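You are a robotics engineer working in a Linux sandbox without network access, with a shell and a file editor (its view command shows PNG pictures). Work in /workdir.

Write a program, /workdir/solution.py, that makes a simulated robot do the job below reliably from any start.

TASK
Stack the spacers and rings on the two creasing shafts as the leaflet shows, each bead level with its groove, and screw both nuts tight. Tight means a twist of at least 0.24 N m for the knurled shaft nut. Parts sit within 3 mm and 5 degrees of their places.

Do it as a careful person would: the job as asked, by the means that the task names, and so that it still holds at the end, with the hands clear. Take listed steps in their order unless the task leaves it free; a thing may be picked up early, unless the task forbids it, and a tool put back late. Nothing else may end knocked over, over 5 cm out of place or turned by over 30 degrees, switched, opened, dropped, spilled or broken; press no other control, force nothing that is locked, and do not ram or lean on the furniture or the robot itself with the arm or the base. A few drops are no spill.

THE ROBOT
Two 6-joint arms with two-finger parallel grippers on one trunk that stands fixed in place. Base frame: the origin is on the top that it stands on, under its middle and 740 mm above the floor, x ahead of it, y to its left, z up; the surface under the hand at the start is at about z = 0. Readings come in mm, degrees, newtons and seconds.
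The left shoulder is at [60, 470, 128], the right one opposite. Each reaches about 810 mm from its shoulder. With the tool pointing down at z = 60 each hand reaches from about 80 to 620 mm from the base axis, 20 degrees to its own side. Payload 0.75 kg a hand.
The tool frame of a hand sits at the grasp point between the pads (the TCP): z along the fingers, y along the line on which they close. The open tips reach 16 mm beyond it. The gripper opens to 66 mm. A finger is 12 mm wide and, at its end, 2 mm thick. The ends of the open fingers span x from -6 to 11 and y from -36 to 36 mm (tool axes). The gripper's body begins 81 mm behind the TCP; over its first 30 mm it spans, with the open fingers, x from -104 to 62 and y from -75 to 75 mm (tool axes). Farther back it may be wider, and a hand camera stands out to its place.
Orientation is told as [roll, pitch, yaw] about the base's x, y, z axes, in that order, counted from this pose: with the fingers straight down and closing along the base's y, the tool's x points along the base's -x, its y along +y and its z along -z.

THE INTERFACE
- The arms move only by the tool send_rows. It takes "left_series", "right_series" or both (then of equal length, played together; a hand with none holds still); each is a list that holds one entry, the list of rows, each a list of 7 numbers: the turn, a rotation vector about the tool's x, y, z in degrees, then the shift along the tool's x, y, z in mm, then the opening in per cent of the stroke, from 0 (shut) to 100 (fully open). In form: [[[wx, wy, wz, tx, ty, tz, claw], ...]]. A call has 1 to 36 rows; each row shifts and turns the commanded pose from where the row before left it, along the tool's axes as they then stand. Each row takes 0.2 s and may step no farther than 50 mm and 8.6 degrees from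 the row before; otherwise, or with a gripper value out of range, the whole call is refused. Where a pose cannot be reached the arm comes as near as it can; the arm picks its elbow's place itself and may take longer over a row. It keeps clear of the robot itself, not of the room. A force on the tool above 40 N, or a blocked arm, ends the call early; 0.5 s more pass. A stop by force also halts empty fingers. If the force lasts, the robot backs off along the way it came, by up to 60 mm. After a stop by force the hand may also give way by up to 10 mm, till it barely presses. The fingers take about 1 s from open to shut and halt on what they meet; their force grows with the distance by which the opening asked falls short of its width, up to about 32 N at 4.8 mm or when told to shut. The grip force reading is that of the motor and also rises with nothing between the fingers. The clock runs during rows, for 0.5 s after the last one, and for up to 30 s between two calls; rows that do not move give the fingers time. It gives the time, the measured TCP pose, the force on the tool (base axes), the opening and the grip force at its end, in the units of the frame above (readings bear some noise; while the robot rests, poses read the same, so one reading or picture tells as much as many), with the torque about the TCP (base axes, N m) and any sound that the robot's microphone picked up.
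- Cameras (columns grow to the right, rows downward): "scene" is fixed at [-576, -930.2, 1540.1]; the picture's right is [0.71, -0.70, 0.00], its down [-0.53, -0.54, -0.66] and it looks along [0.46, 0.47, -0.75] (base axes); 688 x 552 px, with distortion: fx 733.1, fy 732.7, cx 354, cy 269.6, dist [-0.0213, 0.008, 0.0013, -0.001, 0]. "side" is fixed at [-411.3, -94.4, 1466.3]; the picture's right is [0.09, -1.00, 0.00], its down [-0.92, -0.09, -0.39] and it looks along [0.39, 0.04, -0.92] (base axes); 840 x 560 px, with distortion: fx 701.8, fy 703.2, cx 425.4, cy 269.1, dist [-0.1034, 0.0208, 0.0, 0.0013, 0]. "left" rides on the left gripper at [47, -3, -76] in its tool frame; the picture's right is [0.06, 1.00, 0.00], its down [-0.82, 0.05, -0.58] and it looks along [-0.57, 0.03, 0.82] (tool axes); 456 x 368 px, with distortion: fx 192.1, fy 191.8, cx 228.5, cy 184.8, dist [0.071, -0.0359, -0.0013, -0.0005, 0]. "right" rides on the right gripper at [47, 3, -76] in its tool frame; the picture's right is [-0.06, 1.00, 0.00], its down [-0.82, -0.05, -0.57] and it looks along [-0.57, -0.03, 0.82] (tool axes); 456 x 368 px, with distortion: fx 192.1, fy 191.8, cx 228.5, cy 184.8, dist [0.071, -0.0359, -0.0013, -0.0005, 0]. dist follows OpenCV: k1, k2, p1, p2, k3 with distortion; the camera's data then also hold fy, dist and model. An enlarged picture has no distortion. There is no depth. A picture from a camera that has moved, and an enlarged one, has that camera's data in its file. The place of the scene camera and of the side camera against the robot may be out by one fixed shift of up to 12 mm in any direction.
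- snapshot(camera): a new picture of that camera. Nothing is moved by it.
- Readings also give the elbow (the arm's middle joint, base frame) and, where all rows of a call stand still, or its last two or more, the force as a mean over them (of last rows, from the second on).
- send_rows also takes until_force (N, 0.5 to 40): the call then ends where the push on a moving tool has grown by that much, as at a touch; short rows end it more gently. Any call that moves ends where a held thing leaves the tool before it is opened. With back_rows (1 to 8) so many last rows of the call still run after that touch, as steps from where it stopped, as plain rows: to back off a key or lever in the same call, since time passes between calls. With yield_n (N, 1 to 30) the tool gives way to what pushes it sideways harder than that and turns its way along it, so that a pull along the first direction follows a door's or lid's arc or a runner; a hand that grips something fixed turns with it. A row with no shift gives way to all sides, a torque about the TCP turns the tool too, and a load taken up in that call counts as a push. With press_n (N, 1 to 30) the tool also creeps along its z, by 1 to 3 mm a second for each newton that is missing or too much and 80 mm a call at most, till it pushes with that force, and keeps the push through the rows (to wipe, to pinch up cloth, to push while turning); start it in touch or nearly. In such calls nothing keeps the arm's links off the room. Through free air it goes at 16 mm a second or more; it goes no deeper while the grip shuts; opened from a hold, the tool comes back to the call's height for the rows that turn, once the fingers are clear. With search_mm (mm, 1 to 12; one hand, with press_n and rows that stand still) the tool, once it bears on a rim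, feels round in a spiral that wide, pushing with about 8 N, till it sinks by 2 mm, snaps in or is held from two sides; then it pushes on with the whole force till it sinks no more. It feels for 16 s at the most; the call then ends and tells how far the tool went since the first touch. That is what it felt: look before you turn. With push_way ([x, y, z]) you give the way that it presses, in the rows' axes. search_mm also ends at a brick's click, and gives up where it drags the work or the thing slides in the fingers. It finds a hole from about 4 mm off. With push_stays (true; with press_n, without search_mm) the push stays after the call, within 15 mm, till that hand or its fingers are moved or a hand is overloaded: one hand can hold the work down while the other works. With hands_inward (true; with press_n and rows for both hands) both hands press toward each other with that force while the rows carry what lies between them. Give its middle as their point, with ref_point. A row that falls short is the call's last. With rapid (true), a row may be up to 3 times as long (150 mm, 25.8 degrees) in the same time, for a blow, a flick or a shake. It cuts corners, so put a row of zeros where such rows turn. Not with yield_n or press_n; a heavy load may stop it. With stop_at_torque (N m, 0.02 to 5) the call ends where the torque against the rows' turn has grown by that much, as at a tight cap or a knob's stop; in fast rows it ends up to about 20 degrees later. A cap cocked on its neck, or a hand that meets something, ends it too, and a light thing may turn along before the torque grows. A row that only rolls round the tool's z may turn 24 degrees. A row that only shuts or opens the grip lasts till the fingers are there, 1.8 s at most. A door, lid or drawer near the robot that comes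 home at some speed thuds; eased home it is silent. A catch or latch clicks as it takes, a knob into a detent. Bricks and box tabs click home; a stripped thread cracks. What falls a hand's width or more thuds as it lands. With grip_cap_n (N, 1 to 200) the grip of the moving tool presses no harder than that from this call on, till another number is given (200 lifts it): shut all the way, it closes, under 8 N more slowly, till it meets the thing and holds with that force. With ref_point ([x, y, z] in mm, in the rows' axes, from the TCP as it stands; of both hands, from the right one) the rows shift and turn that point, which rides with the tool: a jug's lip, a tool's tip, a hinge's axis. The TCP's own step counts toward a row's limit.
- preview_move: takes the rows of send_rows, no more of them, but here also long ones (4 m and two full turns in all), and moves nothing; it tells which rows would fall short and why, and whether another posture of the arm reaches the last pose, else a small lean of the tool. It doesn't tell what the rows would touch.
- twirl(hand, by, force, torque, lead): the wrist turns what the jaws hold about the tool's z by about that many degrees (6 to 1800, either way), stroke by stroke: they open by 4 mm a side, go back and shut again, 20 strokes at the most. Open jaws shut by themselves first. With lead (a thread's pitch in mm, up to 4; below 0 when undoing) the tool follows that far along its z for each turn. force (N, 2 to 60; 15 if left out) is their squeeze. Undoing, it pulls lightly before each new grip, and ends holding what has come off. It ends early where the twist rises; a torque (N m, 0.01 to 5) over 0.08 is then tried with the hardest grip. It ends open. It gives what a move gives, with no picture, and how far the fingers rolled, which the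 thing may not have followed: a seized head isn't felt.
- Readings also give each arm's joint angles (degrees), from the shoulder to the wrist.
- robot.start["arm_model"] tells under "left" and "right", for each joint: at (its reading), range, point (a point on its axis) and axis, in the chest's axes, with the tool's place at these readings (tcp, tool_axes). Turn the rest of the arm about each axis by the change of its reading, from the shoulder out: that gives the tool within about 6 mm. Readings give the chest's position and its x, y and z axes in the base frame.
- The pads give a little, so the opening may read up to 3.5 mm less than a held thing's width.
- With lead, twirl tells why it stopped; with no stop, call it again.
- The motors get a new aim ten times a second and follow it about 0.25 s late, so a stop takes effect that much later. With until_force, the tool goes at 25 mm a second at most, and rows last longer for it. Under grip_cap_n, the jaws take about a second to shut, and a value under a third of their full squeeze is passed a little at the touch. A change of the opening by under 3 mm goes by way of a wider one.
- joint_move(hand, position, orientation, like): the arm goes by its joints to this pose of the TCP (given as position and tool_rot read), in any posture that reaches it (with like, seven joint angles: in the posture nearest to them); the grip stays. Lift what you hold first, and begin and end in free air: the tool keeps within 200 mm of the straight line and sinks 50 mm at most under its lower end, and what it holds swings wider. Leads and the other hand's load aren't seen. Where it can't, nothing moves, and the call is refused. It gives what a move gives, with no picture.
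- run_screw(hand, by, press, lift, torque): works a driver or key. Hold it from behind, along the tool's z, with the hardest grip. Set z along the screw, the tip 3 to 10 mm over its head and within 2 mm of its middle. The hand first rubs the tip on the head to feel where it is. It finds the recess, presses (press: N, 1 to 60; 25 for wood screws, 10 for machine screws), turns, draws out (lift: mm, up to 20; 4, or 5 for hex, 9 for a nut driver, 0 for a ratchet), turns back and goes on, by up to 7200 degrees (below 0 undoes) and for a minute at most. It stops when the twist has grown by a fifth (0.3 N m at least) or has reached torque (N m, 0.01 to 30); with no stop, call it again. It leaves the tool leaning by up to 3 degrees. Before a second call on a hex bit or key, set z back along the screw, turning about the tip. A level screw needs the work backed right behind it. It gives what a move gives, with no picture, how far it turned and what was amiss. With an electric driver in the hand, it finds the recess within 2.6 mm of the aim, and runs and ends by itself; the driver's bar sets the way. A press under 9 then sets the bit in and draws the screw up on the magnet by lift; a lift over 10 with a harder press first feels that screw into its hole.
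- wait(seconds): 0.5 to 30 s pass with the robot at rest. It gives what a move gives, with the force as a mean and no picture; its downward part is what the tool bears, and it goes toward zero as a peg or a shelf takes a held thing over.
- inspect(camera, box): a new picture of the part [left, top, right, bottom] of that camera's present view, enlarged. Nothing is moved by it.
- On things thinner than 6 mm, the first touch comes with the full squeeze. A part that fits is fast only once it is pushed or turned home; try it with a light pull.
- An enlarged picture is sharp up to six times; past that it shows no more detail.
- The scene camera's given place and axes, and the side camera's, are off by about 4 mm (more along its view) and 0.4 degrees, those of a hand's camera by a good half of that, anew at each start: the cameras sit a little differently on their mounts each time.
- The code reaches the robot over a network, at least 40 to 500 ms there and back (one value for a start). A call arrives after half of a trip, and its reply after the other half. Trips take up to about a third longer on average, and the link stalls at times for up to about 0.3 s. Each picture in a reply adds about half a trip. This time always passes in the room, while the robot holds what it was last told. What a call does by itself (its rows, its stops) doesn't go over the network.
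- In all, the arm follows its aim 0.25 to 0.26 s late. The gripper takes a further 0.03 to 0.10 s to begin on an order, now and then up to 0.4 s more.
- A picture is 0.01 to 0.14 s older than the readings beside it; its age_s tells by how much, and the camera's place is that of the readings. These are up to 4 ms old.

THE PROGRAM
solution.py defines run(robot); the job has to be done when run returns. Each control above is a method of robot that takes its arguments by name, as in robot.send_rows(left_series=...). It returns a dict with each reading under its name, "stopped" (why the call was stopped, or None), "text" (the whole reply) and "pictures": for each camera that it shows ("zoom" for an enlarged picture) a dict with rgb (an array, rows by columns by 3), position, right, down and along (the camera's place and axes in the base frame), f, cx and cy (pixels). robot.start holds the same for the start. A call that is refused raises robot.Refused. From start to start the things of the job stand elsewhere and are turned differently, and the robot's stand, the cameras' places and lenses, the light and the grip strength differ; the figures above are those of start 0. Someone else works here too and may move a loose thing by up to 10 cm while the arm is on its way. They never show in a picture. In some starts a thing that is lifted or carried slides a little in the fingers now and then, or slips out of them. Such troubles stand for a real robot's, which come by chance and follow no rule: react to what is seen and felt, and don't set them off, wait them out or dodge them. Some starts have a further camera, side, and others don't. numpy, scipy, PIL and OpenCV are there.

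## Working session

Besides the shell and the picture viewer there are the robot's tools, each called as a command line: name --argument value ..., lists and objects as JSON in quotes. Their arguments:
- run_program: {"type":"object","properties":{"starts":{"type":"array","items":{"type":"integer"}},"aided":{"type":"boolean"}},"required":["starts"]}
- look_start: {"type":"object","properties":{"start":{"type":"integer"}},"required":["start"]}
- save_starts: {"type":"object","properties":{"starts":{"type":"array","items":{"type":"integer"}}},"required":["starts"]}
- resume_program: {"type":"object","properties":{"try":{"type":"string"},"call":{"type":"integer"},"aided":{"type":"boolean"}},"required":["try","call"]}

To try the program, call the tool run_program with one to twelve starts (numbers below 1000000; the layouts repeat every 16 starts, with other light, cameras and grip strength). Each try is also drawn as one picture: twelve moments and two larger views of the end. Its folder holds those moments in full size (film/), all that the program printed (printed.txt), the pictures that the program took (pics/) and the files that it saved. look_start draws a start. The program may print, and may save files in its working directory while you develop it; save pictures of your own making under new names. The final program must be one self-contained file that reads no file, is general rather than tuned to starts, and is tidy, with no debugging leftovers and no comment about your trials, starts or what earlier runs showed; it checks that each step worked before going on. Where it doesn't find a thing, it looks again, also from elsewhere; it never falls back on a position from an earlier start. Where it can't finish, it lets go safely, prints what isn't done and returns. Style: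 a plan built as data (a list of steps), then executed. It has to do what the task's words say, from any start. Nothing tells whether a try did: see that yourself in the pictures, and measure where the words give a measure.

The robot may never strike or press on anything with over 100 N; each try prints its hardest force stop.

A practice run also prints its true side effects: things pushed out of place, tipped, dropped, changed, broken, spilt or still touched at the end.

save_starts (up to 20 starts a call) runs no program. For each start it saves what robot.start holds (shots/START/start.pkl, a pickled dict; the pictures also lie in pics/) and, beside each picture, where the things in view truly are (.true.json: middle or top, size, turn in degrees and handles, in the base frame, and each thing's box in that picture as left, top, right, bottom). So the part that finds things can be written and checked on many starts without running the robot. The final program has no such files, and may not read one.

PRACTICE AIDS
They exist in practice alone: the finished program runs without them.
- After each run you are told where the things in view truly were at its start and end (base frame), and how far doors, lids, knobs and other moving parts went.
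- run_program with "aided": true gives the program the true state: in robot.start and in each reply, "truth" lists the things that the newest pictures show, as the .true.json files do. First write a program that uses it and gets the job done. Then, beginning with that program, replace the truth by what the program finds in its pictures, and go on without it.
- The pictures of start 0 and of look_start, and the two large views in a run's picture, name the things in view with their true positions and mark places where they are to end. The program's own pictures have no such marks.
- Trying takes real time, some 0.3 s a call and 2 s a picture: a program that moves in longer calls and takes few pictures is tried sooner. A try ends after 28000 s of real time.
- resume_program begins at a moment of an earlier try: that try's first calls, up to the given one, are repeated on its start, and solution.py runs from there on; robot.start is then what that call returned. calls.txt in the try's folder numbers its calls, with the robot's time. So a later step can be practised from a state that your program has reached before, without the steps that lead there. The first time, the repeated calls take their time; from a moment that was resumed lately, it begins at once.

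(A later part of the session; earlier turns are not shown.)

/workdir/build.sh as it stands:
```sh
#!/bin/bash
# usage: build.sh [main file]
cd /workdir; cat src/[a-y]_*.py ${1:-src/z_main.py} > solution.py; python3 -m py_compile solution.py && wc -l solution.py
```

```bash
cd /workdir; cat src/g_fit.py src/z_main.py
```

```text
# ---------------------------------------------------------------- handling the parts

TIGHT, AIMED_TWIST = 0.24, 0.52
TWIST_DOUBT = 0.12   # how much of a twist reading may be the wrist's own friction
NUT_STROKE, MOST_STROKES = 300.0, 20


class Fitter(Worker):
    """Carries out the steps of the plan."""

    def __init__(self, robot):
        super().__init__(robot)
        self.last_held = None   # where a part was last in the fingers, as long as it is not known where it went
        self.threaded = False   # whether that was with the shaft through it

    def leads(self, name, goal, shaft):
        """Arms and places to look for such a part, the most promising first."""
        def known():
            options = [(plan_transfer(self.room, part, goal, shaft), part.place)
                       for part in self.room.parts if part.name == name]
            for transfer, place in sorted(options, key=lambda option: option[0].cost if option[0] else np.inf):
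                yield transfer.arm if transfer else self.nearest_arm(place), place

        if self.last_held is not None:
            place, self.last_held = self.last_held * (1, 1, 0), None
            yield self.nearest_arm(place), place
        yield from known()
        self.survey()
        yield from known()
        for place in sorted(SEARCH_PLACES, key=lambda place: place[1] < 0):
            yield self.nearest_arm(place + (0, 1, 0)), place

    def locate(self, name, goal, shaft):
        """Such a part, freshly seen from a hand."""
        for arm, place in self.leads(name, goal, shaft):
            parts = [part for part in self.look_over(arm, place) if part.name == name]
            if parts:
                return min(parts, key=lambda part: np.linalg.norm(part.place - place))
        raise Trouble(f"no {name} is in sight")

    def examine(self, arm, part):
        """Measure the part's place from close by."""
        view = arm.look(drum(part.place, part.kind.radius + 14, part.kind.height))
        fit = best_fit(view, part.kind.shape, frame(part.place), (0.6, 0.6, 0.1, 10, 10, 2.5), 12)
        if fit.score < 0.45 or abs(fit.pose[2, 3]) > 6:
            raise Trouble(f"the {part.name} is not where it was")
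        part.pose = frame(fit.pose[:3, 3])

    def check_load(self, arm):
        """Measure how the part sits between the fingers."""
        kind = KINDS[arm.load]
        if not arm.holds(kind):
            raise Trouble(f"the {arm.load} is not in the fingers")
        expected = arm.pose @ arm.held
        view = arm.look(carry(expected, drum((0, 0, -4), kind.radius + 6, kind.height + 8)))
        middle = frame(kind.height / 2 * UP)
        variants = [expected @ middle @ nudge([0, tilt, 0, 0, 0, 0]) @ inverse(middle) for tilt in (-20, -10, 10, 20)]
        fit = best_fit(view, kind.shape, expected, (1.0, 8, 0.1, 5, 1.0, 5), 9, variants)
        if fit.score < 0.4:
            raise Trouble(f"the {arm.load} does not sit well in the fingers")
        arm.held = inverse(arm.pose) @ fit.pose

    def pick(self, part, transfer):
        arm, grip = transfer.arm, grip_on(part.name, transfer.lean)
        tips = carry(grip, FINGER_TIP)[2]

        def over(level):
            return raised(spot(part.place, transfer.pick_heading) @ grip, level - tips)

        arm.touchup, arm.opening = np.eye(4), opening_for(part.name)
        self.cross(arm, over(CRUISE))
        if not arm.would_reach([over(level) for level in (130, 64, tips)]):
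            self.room.barred.append((arm, part.place, transfer.lean, transfer.pick_heading))
            raise Trouble(f"the hand cannot come down on the {part.name} this way")
        for level in (64, part.kind.height + 7):
            arm.slide(over(level), 25)
            self.examine(arm, part)
        arm.settle(over(part.kind.height + 5), 1.2)
        arm.slide(over(tips + 3), 8)
        arm.settle(over(tips), 0.9, 3)
        if arm.presses:
            arm.slide(raised(arm.pose, 1.5), 8)
        arm.held = inverse(arm.pose) @ spot(part.place, transfer.pick_heading)
        arm.held[1, 3] = 0
        arm.set_opening(0)
        arm.load, arm.lean = part.name, transfer.lean
        self.room.parts.remove(part)
        arm.slide(raised(arm.pose, 50), 15)
        self.check_load(arm)

    def lower(self, arm, level, pose=None, pace=6.0):
        """Lower the load's foot to the level, toward a pose or else straight down; tells whether it got there."""
        for _ in range(3):
            arm.slide(raised(arm.pose, level - arm.foot[2]) if pose is None else pose, pace)
            if arm.foot[2] < level + 2.5 or arm.presses:
                break
        return arm.foot[2] < level + 2.5

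    def release(self, arm):
        arm.set_opening(opening_for(arm.load))
        arm.load = None
        self.rise(arm)

    def put_down(self, arm, place, heading):
        """Stand the load on the bench."""
        part = Part(arm.load, frame(place), 1.0)
        self.cross(arm, arm.carrying(place + CRUISE * UP, heading))
        arm.slide(arm.carrying(place + 14 * UP, heading), 25)
        self.lower(arm, 0.5, arm.carrying(place + 0.5 * UP, heading))
        self.room.parts.append(part)
        self.release(arm)

    def relay(self, part, goal, shaft):
        """Move a part that no single grip takes to its goal to a place from where one does."""
        for place in self.room.open_places((part.place + goal) / 2)[:12]:
            transfer = plan_transfer(self.room, part, place)
            if transfer and plan_transfer(self.room, Part(part.name, frame(place), 0), goal, shaft):
                self.pick(part, transfer)
                return self.put_down(transfer.arm, place, transfer.put_heading)
        raise Trouble(f"the {part.name} lies where no hand can take it")

    def fetch(self, name, shaft):
        """Take up such a part with a grip that suits the shaft."""
        goal = self.room.on_shaft(shaft, max(self.room.seat(name, shaft), 110))
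        for _ in range(2):
            part = self.locate(name, goal, shaft)
            transfer = plan_transfer(self.room, part, goal, shaft)
            if transfer:
                self.pick(part, transfer)
                return transfer
            self.relay(part, goal, shaft)
        raise Trouble(f"no grip takes the {name} to the shaft")

    def bring_over(self, arm, shaft, heading):
        """Look at load and tip side by side, then bring the load to just above the tip."""
        aside = turn([0, 0, heading]) @ (KINDS[arm.load].radius + 3, 0, 0)
        poses = [arm.carrying(self.room.on_shaft(shaft, CRUISE) + share * aside, heading) for share in (1, 0.5, 0)]
        self.cross(arm, next((pose for pose in poses if arm.posture_for(pose) is not None), poses[-1]))
        self.check_load(arm)
        self.sight_fixture(arm)
        arm.slide(arm.carrying(self.room.on_shaft(shaft, TIP + 20), heading), 10)
        self.check_load(arm)

    def get_past(self, arm, shaft, heading, edge):
        """Lower the load over an edge of the shaft, feeling for the way if it bears on it; tells whether it did."""
        def at(level):
            return arm.carrying(self.room.on_shaft(shaft, level), heading)

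        for _ in range(3):   # the joints hold a line best while none of them turns back
            self.lower(arm, edge + 12, at(edge + 12))
            self.lower(arm, edge + 5, at(edge + 5), 2)
            if np.linalg.norm((arm.foot - self.room.on_shaft(shaft, edge))[:2]) < 1.3:
                break
        if not self.lower(arm, edge - 6, at(edge - 6), 2):
            arm.feel_for_hole(-UP)
        return arm.foot[2] < edge - 3.5

    def thread_on(self, arm, shaft, heading):
        """Lower the load along the shaft as far as the hand can go; tells whether it went on."""
        seat = self.room.seat(arm.load, shaft)
        edges = [edge for edge in (TIP, SHOULDER - 2) if edge > seat]
        if not all(self.get_past(arm, shaft, heading, edge) for edge in edges):
            return False
        self.check_load(arm)
        if arm.foot[2] > edges[-1] - 2.5:
            return False
        levels = np.arange(arm.foot[2], seat + 1, -2.0)
        lowest = seat + 1
        if len(levels):
            free = self.room.body_gaps([raised(arm.pose, level - arm.foot[2]) for level in levels]) > 5
            lowest = lowest if free.all() else levels[max(np.argmin(free) - 1, 0)]
            for level in [*np.arange(levels[0] - 18, lowest + 5, -20), lowest]:
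                if not self.lower(arm, level):
                    break
        return True

    def level_of(self, arm, name, shaft, level):
        """How high the foot of such a part sits on the shaft, near this level; None if there is none."""
        kind, foot = KINDS[name], self.room.on_shaft(shaft, level)
        shape = Shape()
        kind.add_to(shape, (0, 0), 0, 48)
        shape.tube((0, 0), 0, SHOULDER - level, 9.7)
        shape.tube((0, 0), 0, TIP - level, 5.8)
        for short, yaw in ((110, 0), (85, 30), (130, -25)):
            self.take_vantage(arm, foot, short, yaw)
            self.sight_fixture(arm)
            view = arm.look(drum(foot - 10 * UP, kind.radius + 12, kind.height + 25))
            fit = best_fit(view, shape, frame(foot), (0.3, 0.3, 0.1, 0.8, 0.8, 4), 3)
            if fit.score > 0.55:
                return fit.pose[2, 3]
        return None

    def is_seated(self, arm, name, shaft, seat):
        level = self.level_of(arm, name, shaft, seat)
        return level is not None and abs(level - seat) < 3

    def astride(self, shaft, level, heading):
        """The upright hand's pose with its fingertips on both sides of the shaft at the level."""
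        return spot(self.room.on_shaft(shaft, level), heading) @ frame(axes=DOWNWARD) @ frame(-FINGER_TIP)

    def press_level(self, arm, name, shaft, spin):
        """Press with both fingertips on the face of a part that may hang cocked on the shaft."""
        height, heading = KINDS[name].height, arm.heading_to(self.room.on_shaft(shaft, 0)) + spin
        top = max(self.room.seat(name, shaft), SHOULDER) + height + 10
        arm.opening = 24.5
        self.cross(arm, self.astride(shaft, max(CRUISE, top), heading))
        arm.slide(self.astride(shaft, top + 8, heading), 10)
        arm.settle(self.astride(shaft, top, heading), 1.2, 4)
        for level in np.arange(top - 4, max(self.room.seat(name, shaft) + height, SHOULDER - 10), -4):
            arm.slide(self.astride(shaft, level, heading), 3)
            if arm.presses:
                break
        self.rise(arm)
        arm.opening = STROKE

    def see_down(self, arm, name, shaft):
        """Tells whether the part is on its seat, after helping it down if it was not."""
        seat = self.room.seat(name, shaft)
        for spin in (90, 0, 45):
            if self.is_seated(arm, name, shaft, seat):
                return True
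            arm = self.nearest_arm(self.room.on_shaft(shaft, 0))
            self.press_level(arm, name, shaft, -arm.side * spin)
        return self.is_seated(arm, name, shaft, seat)

    def stack(self, name, shaft):
        """Put the next part on a shaft, unless it has got onto it in an earlier try."""
        tip = self.room.on_shaft(shaft, TIP)
        slipped_here = self.last_held is not None and np.linalg.norm((self.last_held - tip)[:2]) < 25
        seated = slipped_here and self.see_down(self.nearest_arm(tip), name, shaft)
        if not seated and not self.threaded:
            transfer = self.fetch(name, shaft)
            arm, heading = transfer.arm, transfer.put_heading
            for _ in range(3):
                self.bring_over(arm, shaft, heading)
                if self.thread_on(arm, shaft, heading):
                    break
            else:
                raise Trouble(f"the {name} does not go onto the shaft")
            self.last_held, self.threaded = tip, True
            self.release(arm)
            seated = self.see_down(arm, name, shaft)
        if not seated:
            raise Trouble(f"the {name} is not down on its seat")
        self.last_held, self.threaded = None, False
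        self.room.stacks[shaft].append((name, self.room.seat(name, shaft)))

    def grip_nut(self, arm, shaft, seat, level):
        """Wind the open hand back, centre it on the nut near this level and shut it; gives the nut's level."""
        kind = KINDS[NUT]
        arm.set_opening(opening_for(NUT) + 4)
        if arm.roll(arm.side * arm.q[5] - NUT_STROKE / 2, 22):
            raise Trouble("the open hand met something")
        foot = self.room.on_shaft(shaft, level)
        view = arm.look(drum(foot - 4 * UP, kind.radius + 10, kind.height + 8))
        fit = best_fit(view, kind.shape, frame(foot), (0.5, 0.5, 0.1, 2, 2, 2), 6)
        if fit.score > 0.4:
            arm.touchup = frame((foot - fit.pose[:3, 3]) * (1, 1, 0)) @ arm.touchup
            level = fit.pose[2, 3]
        heading = np.degrees(np.arctan2(-arm.pose[0, 1], arm.pose[1, 1]))
        pose = spot(self.room.on_shaft(shaft, seat + 3 + FINGER_TIP[2]), heading) @ frame(axes=DOWNWARD)
        if np.linalg.norm(arm.pose[:3, 3] - pose[:3, 3]) > 8:
            arm.slide(pose, 8)
        arm.settle(pose, 1.2, 3)
        arm.set_opening(0)
        if not arm.holds(kind):
            raise Trouble("the nut is not between the fingers")
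        return level

    def twist_home(self, arm):
        """Turn the gripped nut on in small steps while the twist grows; gives the twist that it bore."""
        readings, borne = [0.0, 0.0], 0.0
        while borne < AIMED_TWIST and len(readings) < 16:
            arm.roll(2, 2)
            readings.append(arm.twist)
            borne = max(borne, np.median(readings[-3:]))
        return borne

    def tighten(self, shaft):
        """Run the nut down its thread stroke by stroke, and twist it tight."""
        stack = self.room.stacks[shaft]
        seat, level = stack[-2][1] + KINDS[stack[-2][0]].height, stack[-1][1]
        tip = self.room.on_shaft(shaft, TIP)
        arm = self.nearest_arm(tip)
        self.take_vantage(arm, tip, 50)
        self.sight_fixture(arm)
        arm.opening = opening_for(NUT) + 4
        self.cross(arm, spot(tip + 40 * UP, arm.heading_to(tip)) @ frame(axes=DOWNWARD))
        advance = PITCH * NUT_STROKE / 360
        stiff, twists = False, []
        for _ in range(MOST_STROKES):
            level = self.grip_nut(arm, shaft, seat, level)
            stack[-1] = (NUT, level)
            near = level < seat + 3
            if stiff and near:
                twists.append(self.twist_home(arm))
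                if twists[-1] >= AIMED_TWIST or sum(twist > TIGHT + TWIST_DOUBT for twist in twists) == 3:
                    break
                stiff = twists[-1] > 0.2
                continue
            forward = 2 * advance if level > THREAD - 1.5 else advance
            by = min(NUT_STROKE, NUT_STROKE / 2 + arm.side * arm.q[5])
            stiff = arm.roll(by, 8.5 if near else 20, forward, stop_at_torque=0.2)
            level = level if stiff else max(seat, level - advance)
        arm.set_opening(opening_for(NUT) + 4)
        self.rise(arm)
        if max(twists, default=0) <= TIGHT + TWIST_DOUBT:
            raise Trouble("the nut does not come tight")
        stack[-1] = (NUT, seat)
        if not self.is_seated(arm, NUT, shaft, seat):
            raise Trouble("the nut is not down on the stack")

    def let_go(self):
        """Stand on the bench whatever a hand still holds, and lift the open hands clear."""
        for arm in self.arms:
            arm.aim = arm.q + SAG
            if arm.load and arm.holds(KINDS[arm.load]):
                for place in self.room.open_places(arm.foot):
                    approach = best_approach(self.room, arm, arm.load, arm.lean, place, 60)
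                    if approach:
                        self.put_down(arm, place, approach[1])
                        break
            elif arm.load:
                self.last_held = arm.foot
                self.release(arm)
            else:
                arm.set_opening(max(arm.opening, opening_for(NUT)))
                self.rise(arm)

    def stand_back(self):
        for arm in self.arms:
            self.park(arm)


# ---------------------------------------------------------------- the plan

LEAFLET = [
    {"bead": "blue spacer", "groove": "red spacer"},
    {"bead": "brass bead ring", "groove": "black groove ring"},
    {"bead": "silver spacer", "groove": "purple spacer"},
    {"bead": "brass bead ring", "groove": "black groove ring"},
    {"bead": "orange spacer", "groove": "green spacer"},
]
TRIES = 8


def make_plan():
    """The job as a list of steps: what is to be done in words, the method that does it, its arguments."""
    plan = [("find the fixture and the leaflet", Fitter.find_standing_things, ())]
    plan += [(f"calibrate the {name} arm", Fitter.calibrate, (name,)) for name in ("left", "right")]
    plan.append(("find the loose parts", Fitter.survey, ()))
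    for layer in LEAFLET:
        plan += [(f"put a {name} on the {shaft} shaft", Fitter.stack, (name, shaft)) for shaft, name in layer.items()]
    for shaft in SHAFTS:
        plan.append((f"put a nut on the {shaft} shaft", Fitter.stack, (NUT, shaft)))
        plan.append((f"screw the nut on the {shaft} shaft tight", Fitter.tighten, (shaft,)))
    return plan


def carry_out(robot, fitter, words, method, arguments=()):
    """Try a step, with the hands freed after each setback; tells whether it worked."""
    for setbacks in range(TRIES):
        fitter.setbacks = setbacks
        try:
            if setbacks:
                fitter.let_go()
            method(fitter, *arguments)
            return True
        except (Trouble, robot.Refused) as trouble:
            print(f"Setback in '{words}': {trouble}")
    return False


def run(robot):
    fitter, plan = Fitter(robot), make_plan()
    while plan and carry_out(robot, fitter, *plan[0]):
        plan.pop(0)
    if plan:
        carry_out(robot, fitter, "let go", Fitter.let_go)
    carry_out(robot, fitter, "stand back", Fitter.stand_back)
    for words, _, _ in plan:
        print("Not done:", words)
    if not plan:
        print("Both shafts are stacked and both nuts are tight.")
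```

```bash
cd /workdir; cat exp/dbg.py; cat exp/e10.py; cat dev/stat.py dev/show.py; ls dev runs
```

```text
import pickle,os,sys,traceback
np.set_printoptions(precision=1,suppress=True,linewidth=200)
LOG=[];TXT=open('trace.txt','w');T0=time.time()
def say(*a): print(f'{JOB.robot.n:4d}',*a,file=TXT,flush=True)
def keep(view,**k): LOG.append(dict(jpg=cv2.imencode('.png',view.rgb)[1],f=view.f,centre=view.centre,pose=view.pose.copy(),hidden=np.packbits(view.hidden),fixture=JOB.room.fixture,truth=JOB.robot.truth,**k))
_bf=best_fit
def best_fit(view,shape,expected,doubt,slack,variants=()):
    f=_bf(view,shape,expected,doubt,slack,variants);who=sys._getframe(1).f_code.co_name
    name=[n for n,k in KINDS.items() if k.shape is shape]
    name=name[0] if name else sys._getframe(1).f_locals['name'] if who=='level_of' else {k:list(v) for k,v in JOB.room.stacks.items()}
    say(f'  #{len(LOG)}',who,name[:3] if isinstance(name,str) else '-',round(f.score,2),f.count,step_of(inverse(expected)@f.pose),'z',f.pose[2,3].round(1))
    keep(view,who=who,name=name,expected=expected,fit=f.pose,score=f.score)
    return f
_fp=find_parts
def find_parts(view,middle,half,doubt):
    P=_fp(view,middle,half,doubt)
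    say(f'  #{len(LOG)} parts',[(p.name[:3],round(float(p.score),2),*p.place[:2].round().astype(int).tolist()) for p in P])
    keep(view,who='parts',middle=middle,half=half,doubt=doubt,found=[(p.name,p.pose,p.score) for p in P])
    return P
_sl=Arm.slide
def slide(self,pose,pace=20.):
    try: _sl(self,pose,pace)
    finally: say('    slide',sys._getframe(1).f_code.co_name,'z',round(pose[2,3],1),'err',self.pose[:3,3]-pose[:3,3],turn_of(pose[:3,:3].T@self.pose[:3,:3]),'F',self.force,'w',self.width)
Arm.slide=slide
_ro=Arm.roll
def roll(self,by,pace,forward=0.,**k):
    r=_ro(self,by,pace,forward,**k);say('    roll',round(by,1),pace,'q5',self.q[5].round(1),'twist',round(self.twist,2),'tcp',self.pose[:3,3],'w',self.width,bool(r));return r
Arm.roll=roll
def wrap(cls,name):
    f=getattr(cls,name)
    def g(self,*a,**k):
        say(name,*[x.name if hasattr(x,'name') else (x.arm.name,x.lean,round(x.pick_heading),round(x.put_heading)) if isinstance(x,Transfer) else x for x in a])
        try: return f(self,*a,**k)
        except Trouble as t:
            if name in('stack','tighten','calibrate'): say('TROUBLE',t)
            raise
        finally:
            if name=='calibrate': say([(x.offsets,x.shift,step_of(x.remount)) for x in self.arms if x.name==a[0]])
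            if name in('stack','tighten','survey'): STATES[self.robot.n]=state_of(self)
    setattr(cls,name,g)
for n in('stack','pick','look_over','bring_over','release','calibrate','survey','tighten','relay','put_down','let_go','press_level'): wrap(Fitter,n)
wrap(Arm,'feel_for_hole')
STATES={}
def dump():
    pickle.dump(LOG,open('log.pkl','wb'));pickle.dump((JOB.robot.start,STATES),open('state.pkl','wb'))
def state_of(J):
    return pickle.dumps(dict(arms=[{k:v for k,v in vars(a).items() if k not in('robot','chain','lens')} for a in J.arms],fixture=J.room.fixture,leaflet=J.room.leaflet,stacks=J.room.stacks,anchors=[c.anchor for c in J.cameras],parts=[(p.name,p.pose,p.score) for p in J.room.parts]))

class Spy:
    def __init__(s,r): s.r=r;s.start=r.start;s.Refused=r.Refused;s.truth=None;s.n=0;s.press=''
    def __getattr__(s,n):
        f=getattr(s.r,n)
        def g(**k):
            x=f(**k);s.n+=1
            if x.get('truth'): s.truth=x['truth']
            if n not in('inspect','preview_move'):
                L=[l for l in x['text'].split('\n') if not l.startswith(('left_','right_','chest','time_s','left joints','right joints','stops so far','hardest press'))]
                if L: say('    TEXT',x['time_s'],' | '.join(L)[:300])
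            return x
        return g
_init=Fitter.__init__
def init(self,robot):
    global JOB
    JOB=self;self.robot=robot if isinstance(robot,Spy) else Spy(robot);_init(self,self.robot)
Fitter.__init__=init
def resumed(robot,run,call):
    start,states=pickle.load(open(f'/workdir/runs/{run}/state.pkl','rb'));S=pickle.loads(states[call])
    sp=Spy(robot);sp.start=start;sp.n=call;J=Fitter(sp)
    for a,d in zip(J.arms,S['arms']): vars(a).update(d);a.read(robot.start);a.aim=a.q+SAG
    J.room.fixture,J.room.leaflet,J.room.stacks=S['fixture'],S['leaflet'],S['stacks']
    for c,x in zip(J.cameras,S['anchors']): c.anchor=x
    J.room.parts=[Part(*p) for p in S['parts']]
    return J
_run=run
def run(robot):
    try: _run(robot)
    except Exception: print(traceback.format_exc()[-500:])
    dump()
# let parts fall on the way, to see how they land
def run(robot):
    J=Fitter(robot);rng=np.random.default_rng(int(abs(robot.start['left_position'][0]*10+robot.start['right_position'][0])));OUT=[]
    try:
        for st in make_plan()[:4]: carry_out(robot,J,*st)
        for name,shaft in [("silver spacer","bead"),("purple spacer","groove"),("orange spacer","bead"),("green spacer","groove"),("black groove ring","groove"),("blue spacer","bead"),(NUT,"groove"),("brass bead ring","bead"),("red spacer","groove"),(NUT,"bead")]:
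            try:
                J.let_go();J.last_held=None
                t=J.fetch(name,shaft);arm=t.arm;J.rise(arm)
                goal=arm.posture_for(arm.carrying(J.room.on_shaft(shaft,CRUISE),t.put_heading))
                mid=arm.q+(goal-arm.q)*rng.uniform(.05,.8)
                path=arm.swing_path(arm.q,mid);arm.follow(path[:-4] or path[:1]);arm.opening=opening_for(name)
                try: arm.swing_to(mid)
                except Trouble: pass
                at=arm.foot;arm.load=None;robot.wait(seconds=4)
                J.survey()
                T=J.robot.truth;T=T if isinstance(T,list) else T['things']
                allT=[t for e in LOG[-6:] for t in (e['truth'] if isinstance(e['truth'],list) else e['truth']['things'])]
                here={(tuple(t['centre']),t['tilt']) for t in allT if t['name'].replace('shaft ','')==name}
                say('DROP',name,at.round(),here)
                for c,tilt in here:
                    if tilt>10 or c[2]>KINDS[name].height/2+2:
                        p=np.array([c[0],c[1],0.]);J.look_over(J.nearest_arm(p),p)
            except Trouble as t: say('TROUBLE',t)
    except Exception: print(traceback.format_exc()[-500:])
    dump()
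import sys,re,glob,numpy as np
np.set_printoptions(precision=2,suppress=True,linewidth=200)
for d in sorted(sum((glob.glob(f'/workdir/runs/{int(a):03d}_*') for a in sys.argv[1:]),[])):
    L=open(d+'/trace.txt').read().split('\n');S={}
    for l in L:
        m=re.search(r'#(\d+) (\w+) (\S+) ([\d.]+) (\d+) \[(.*)\] z (\S+)',l)
        if m: S.setdefault(m[2],[]).append((float(m[4]),int(m[1]),m[3],np.array(m[6].split(),float),float(m[7])))
    out=[]
    for k,v in S.items():
        if k=='find_standing_things': continue
        v.sort(key=lambda e:e[0]);z=[e[4] if k=='examine' else e[3][5] for e in v]
        out.append(f"{k[:5]} {v[0][0]}#{v[0][1]}{v[0][2]},{v[1][0]}/{v[len(v)//2][0]}"+(f" z{min(z):.0f}..{max(z):.0f}" if k in('examine','level_of') else ''))
    tw=[re.search(r'twist (\S+)',L[i-1])[1] for i,l in enumerate(L) if 'slide rise' in l and 'roll' in L[i-1]]
    F=max(float(re.search(r'F \[(.*?)\]',l)[1].split()[2]) for l in L if ' F [' in l)
    print(d.split('/')[-1],' | '.join(out),'| twist',tw,'Fz',F,'feel',sum('feel_for' in l and 'slide' not in l for l in L),'relay',sum(' relay' in l for l in L))
    for l in L:
        if ('TEXT' in l or 'TROUBLE' in l) and 'torque grew' not in l: print('    ',l[:170])
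from common import *
def load(run):
    r,_,s=str(run).partition("_");return pickle.load(open(glob.glob(f"/workdir/runs/{int(r):03d}_start{s or chr(42)}")[0]+"/log.pkl","rb"))
def view_of(e):
    rgb=cv2.imdecode(e['jpg'],1);v=View(dict(rgb=rgb,f=e['f'],cx=e['centre'][0],cy=e['centre'][1]),e['pose'].copy())
    v.hidden=np.unpackbits(e['hidden'])[:rgb.shape[0]*rgb.shape[1]].reshape(rgb.shape[:2]).copy();return v
def shape_of(e): return KINDS[e['name']].shape if isinstance(e['name'],str) else fixture_shape(e['name'])
def render(e,i,plain=False):
    v=view_of(e);k=456/v.size[0] if v.size[0]>460 else 1
    k*=1.3
    im=cv2.resize(v.rgb[:,:,::-1],None,fx=k,fy=k,interpolation=cv2.INTER_CUBIC)
    if not plain:
        cs,_=cv2.findContours(cv2.resize(v.hidden,im.shape[1::-1]),cv2.RETR_LIST,cv2.CHAIN_APPROX_SIMPLE);cv2.drawContours(im,cs,-1,(0,0,255),1)
        if e['who']=='parts':
            for n,P,s in e['found']:
                draw(v,KINDS[n].shape,P,im,k=k);cv2.putText(im,f'{n[:3]}{s%1:.2f}',tuple((v.project(P[:3,3])*k).astype(int)),0,.45,(255,255,0))
        else: draw(v,shape_of(e),e['fit'],im,k=k)
    cv2.putText(im,f"{i} {e['who']} {e.get('score',0):.2f}",(5,18),0,.6,(0,255,255),2);return im
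if __name__=='__main__':
    L=load(sys.argv[1]);ids=[int(x) for x in sys.argv[2].split(',')]
    sheet([render(L[i],i,len(sys.argv)>3) for i in ids],3)
dev:
a.png
armkin.py
b.png
ba.py
ba5.pkl
calib.py
cam.py
common.py
elb.py
fit5.pkl
fix.png
fx.pkl
kin.py
lay.py
leaf.png
leaf.py
m_scene0.png
m_scene1.png
m_scene2.png
m_scene3.png
m_scener.png
m_side0.png
m_side1.png
m_side2.png
m_side3.png
m_sider.png
mast.py
sheet1.py
short.py
show.py
sil.py
stat.py
t1.py
t10.py
t11.py
t12.py
t13.py
t14.py
t15.py
t2.py
t3.py
t4.py
t5.py
t6.py
t7.py
t8.py
t9.py
tplan.py
wall.py

runs:
002_start3
004_start3
005_start3
006_start3
007_start3
008_start3
009_start3
010_start3
011_start0
011_start3
012_start0
013_start3
014_start3
015_start0
015_start5
016_start0
017_start0
018_start0
019_start3
020_start1
020_start13
020_start14
020_start2
020_start4
020_start6
021_start14
021_start4
022_start13
022_start14
022_start2
022_start4
023_start10
023_start7
023_start8
023_start9
```

```bash
cd /workdir; grep -h "DROP\|TROUBLE" runs/023_*/trace.txt | cut -c1-220; cat dev/common.py; nproc
```

```text
  77 DROP silver spacer [ 43. 192. 209.] {((30.0, 347.0, 21.0), 180)}
 108 DROP purple spacer [ 331. -266.  201.] {((227.0, -414.0, 17.0), 90)}
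 142 DROP orange spacer [203. 199. 200.] {((218.0, 207.0, 12.0), 0)}
 168 DROP green spacer [ 166. -117.  206.] {((115.0, -213.0, 10.0), 0)}
 197 DROP black groove ring [252. -95. 200.] {((30.0, -94.0, 11.0), 0), ((259.0, -118.0, 11.0), 0)}
 223 DROP blue spacer [ 221. -213.  200.] {((60.0, -560.0, 17.0), 90)}
 223 TROUBLE there is no room to look from
 248 DROP knurled nut [140. 111. 188.] {((93.0, -322.0, 8.0), 0), ((103.0, 147.0, 8.0), 180)}
 278 DROP brass bead ring [306. 220. 204.] {((257.0, 26.0, 7.0), 0), ((312.0, 289.0, 7.0), 0)}
 310 DROP red spacer [ 97.  50. 199.] {((79.0, 61.0, 5.0), 0)}
 335 DROP knurled nut [138. 114. 199.] {((109.0, 146.0, 8.0), 180), ((93.0, -322.0, 8.0), 0)}
  75 DROP silver spacer [261.  18. 195.] {((252.0, -72.0, 21.0), 180)}
 105 DROP purple spacer [ 200. -124.  202.] {((184.0, -185.0, 17.0), 0)}
 133 DROP orange spacer [219.  75. 194.] {((233.0, 67.0, 16.0), 15)}
 162 DROP green spacer [ 90. -84. 202.] {((40.0, -184.0, 10.0), 0)}
 191 DROP black groove ring [  88. -203.  201.] {((114.0, -153.0, 11.0), 0), ((59.0, -253.0, 11.0), 0)}
 216 DROP blue spacer [ 282. -222.  207.] {((170.0, -358.0, 7.0), 0)}
 247 DROP knurled nut [ 270. -184.  198.] {((270.0, -207.0, 8.0), 0), ((171.0, 335.0, 8.0), 0)}
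 276 DROP brass bead ring [102. 147. 199.] {((347.0, 332.0, 7.0), 0), ((79.0, 157.0, 7.0), 0)}
 302 DROP red spacer [287. 214. 202.] {((280.0, 226.0, 5.0), 0)}
 332 DROP knurled nut [193. 305. 204.] {((270.0, -207.0, 8.0), 0), ((169.0, 336.0, 8.0), 0)}
  77 DROP silver spacer [368. 215. 197.] {((400.0, 271.0, 21.0), 0)}
 108 DROP purple spacer [208. -15. 198.] {((320.0, -3.0, 17.0), 90)}
 141 DROP orange spacer [153. 284. 199.] {((147.0, 308.0, 12.0), 0)}
 169 DROP green spacer [ 123. -142.  200.] {((141.0, -158.0, 10.0), 0)}
 194 DROP black groove ring [ 284. -290.  208.] {((258.0, -387.0, 11.0), 180), ((-25.0, -123.0, 11.0), 0)}
 224 DROP blue spacer [206. -19. 213.] {((291.0, -122.0, 7.0), 0)}
 253 DROP knurled nut [176. -92. 202.] {((276.0, 119.0, 8.0), 0), ((208.0, -162.0, 8.0), 180)}
 285 DROP brass bead ring [180. 182. 200.] {((36.0, 306.0, 7.0), 0), ((184.0, 195.0, 7.0), 0)}
 316 DROP red spacer [ 60.  41. 206.] {((46.0, 53.0, 5.0), 0)}
 349 DROP knurled nut [226. 101. 201.] {((208.0, -162.0, 8.0), 180), ((265.0, 116.0, 8.0), 0)}
  77 DROP silver spacer [127. 136. 206.] {((41.0, 332.0, 17.0), 90)}
 108 DROP purple spacer [ 197. -108.  199.] {((178.0, -162.0, 17.0), 90)}
 137 DROP orange spacer [274. 252. 202.] {((188.0, 325.0, 17.0), 90)}
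 169 DROP green spacer [123. -18. 195.] {((-1911.0, -2869.0, -724.0), 90)}
 169 TROUBLE there is no room to look from
 195 DROP black groove ring [ 230. -141.  210.] {((224.0, -211.0, 11.0), 0), ((371.0, -201.0, 11.0), 0)}
 221 DROP blue spacer [ 126. -115.  205.] {((87.0, -123.0, 7.0), 0)}
 249 DROP knurled nut [170. -91. 204.] {((155.0, 187.0, 8.0), 0), ((140.0, -165.0, 8.0), 0)}
 275 DROP brass bead ring [135.  87. 199.] {((249.0, -11.0, 7.0), 0), ((58.0, 124.0, 26.0), 90)}
 303 DROP red spacer [109.  37. 187.] {((66.0, 74.0, 5.0), 0)}
 332 DROP knurled nut [173. 115. 201.] {((130.0, 209.0, 8.0), 180), ((140.0, -165.0, 8.0), 0)}
import sys,pickle,json,glob,os
for f in sorted(glob.glob('/workdir/src/[a-y]_*.py')): exec(compile(open(f).read(),f,'exec'))
np.set_printoptions(precision=2,suppress=True,linewidth=200)
STARTS=list(range(32))+[1003,2004,3005,4007]
def start(s): return pickle.load(open(f'/workdir/shots/{s}/start.pkl','rb'))
def truth(s):
    T={}
    for f in glob.glob(f'/workdir/shots/{s}/pics/*.true.json'):
        for t in json.load(open(f))['things']: T[(t['name'],tuple(t['centre']))]=t
    return list(T.values())
def undist(p,k=1.5):
    K=np.array([[p['f'],0,p['cx']],[0,p['fy'],p['cy']],[0,0,1]]);h,w=p['rgb'].shape[:2]
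    N=np.array([[p['f']*k,0,p['cx']*k],[0,p['f']*k,p['cy']*k],[0,0,1]])
    m=cv2.initUndistortRectifyMap(K,p['dist'],None,N,(int(w*k),int(h*k)),cv2.CV_32FC1)
    return dict(p,rgb=cv2.remap(p['rgb'],*m,cv2.INTER_CUBIC),f=p['f']*k,cx=p['cx']*k,cy=p['cy']*k)
def draw(view,shape,pose,im=None,col=(0,255,0),k=1):
    if im is None: im=cv2.resize(view.rgb[:,:,::-1],None,fx=k,fy=k,interpolation=cv2.INTER_CUBIC)
    _,px,n,w=edges_in(view,shape,pose)
    for p in px: cv2.circle(im,tuple(((p+.5)*k*8-4).round().astype(int)),8,col,-1,shift=3)
    return im
def sheet(ims,cols,path='/workdir/dev/a.png'):
    h=max(i.shape[0] for i in ims);w=max(i.shape[1] for i in ims);rows=-(-len(ims)//cols)
    o=np.zeros((rows*h,cols*w,3),np.uint8)
    for k,i in enumerate(ims): o[k//cols*h:k//cols*h+i.shape[0],k%cols*w:k%cols*w+i.shape[1]]=i
    cv2.imwrite(path,o)
2
```

```bash
cd /workdir; ./build.sh "src/z_main.py exp/dbg.py"
```

```text
1722 solution.py
```

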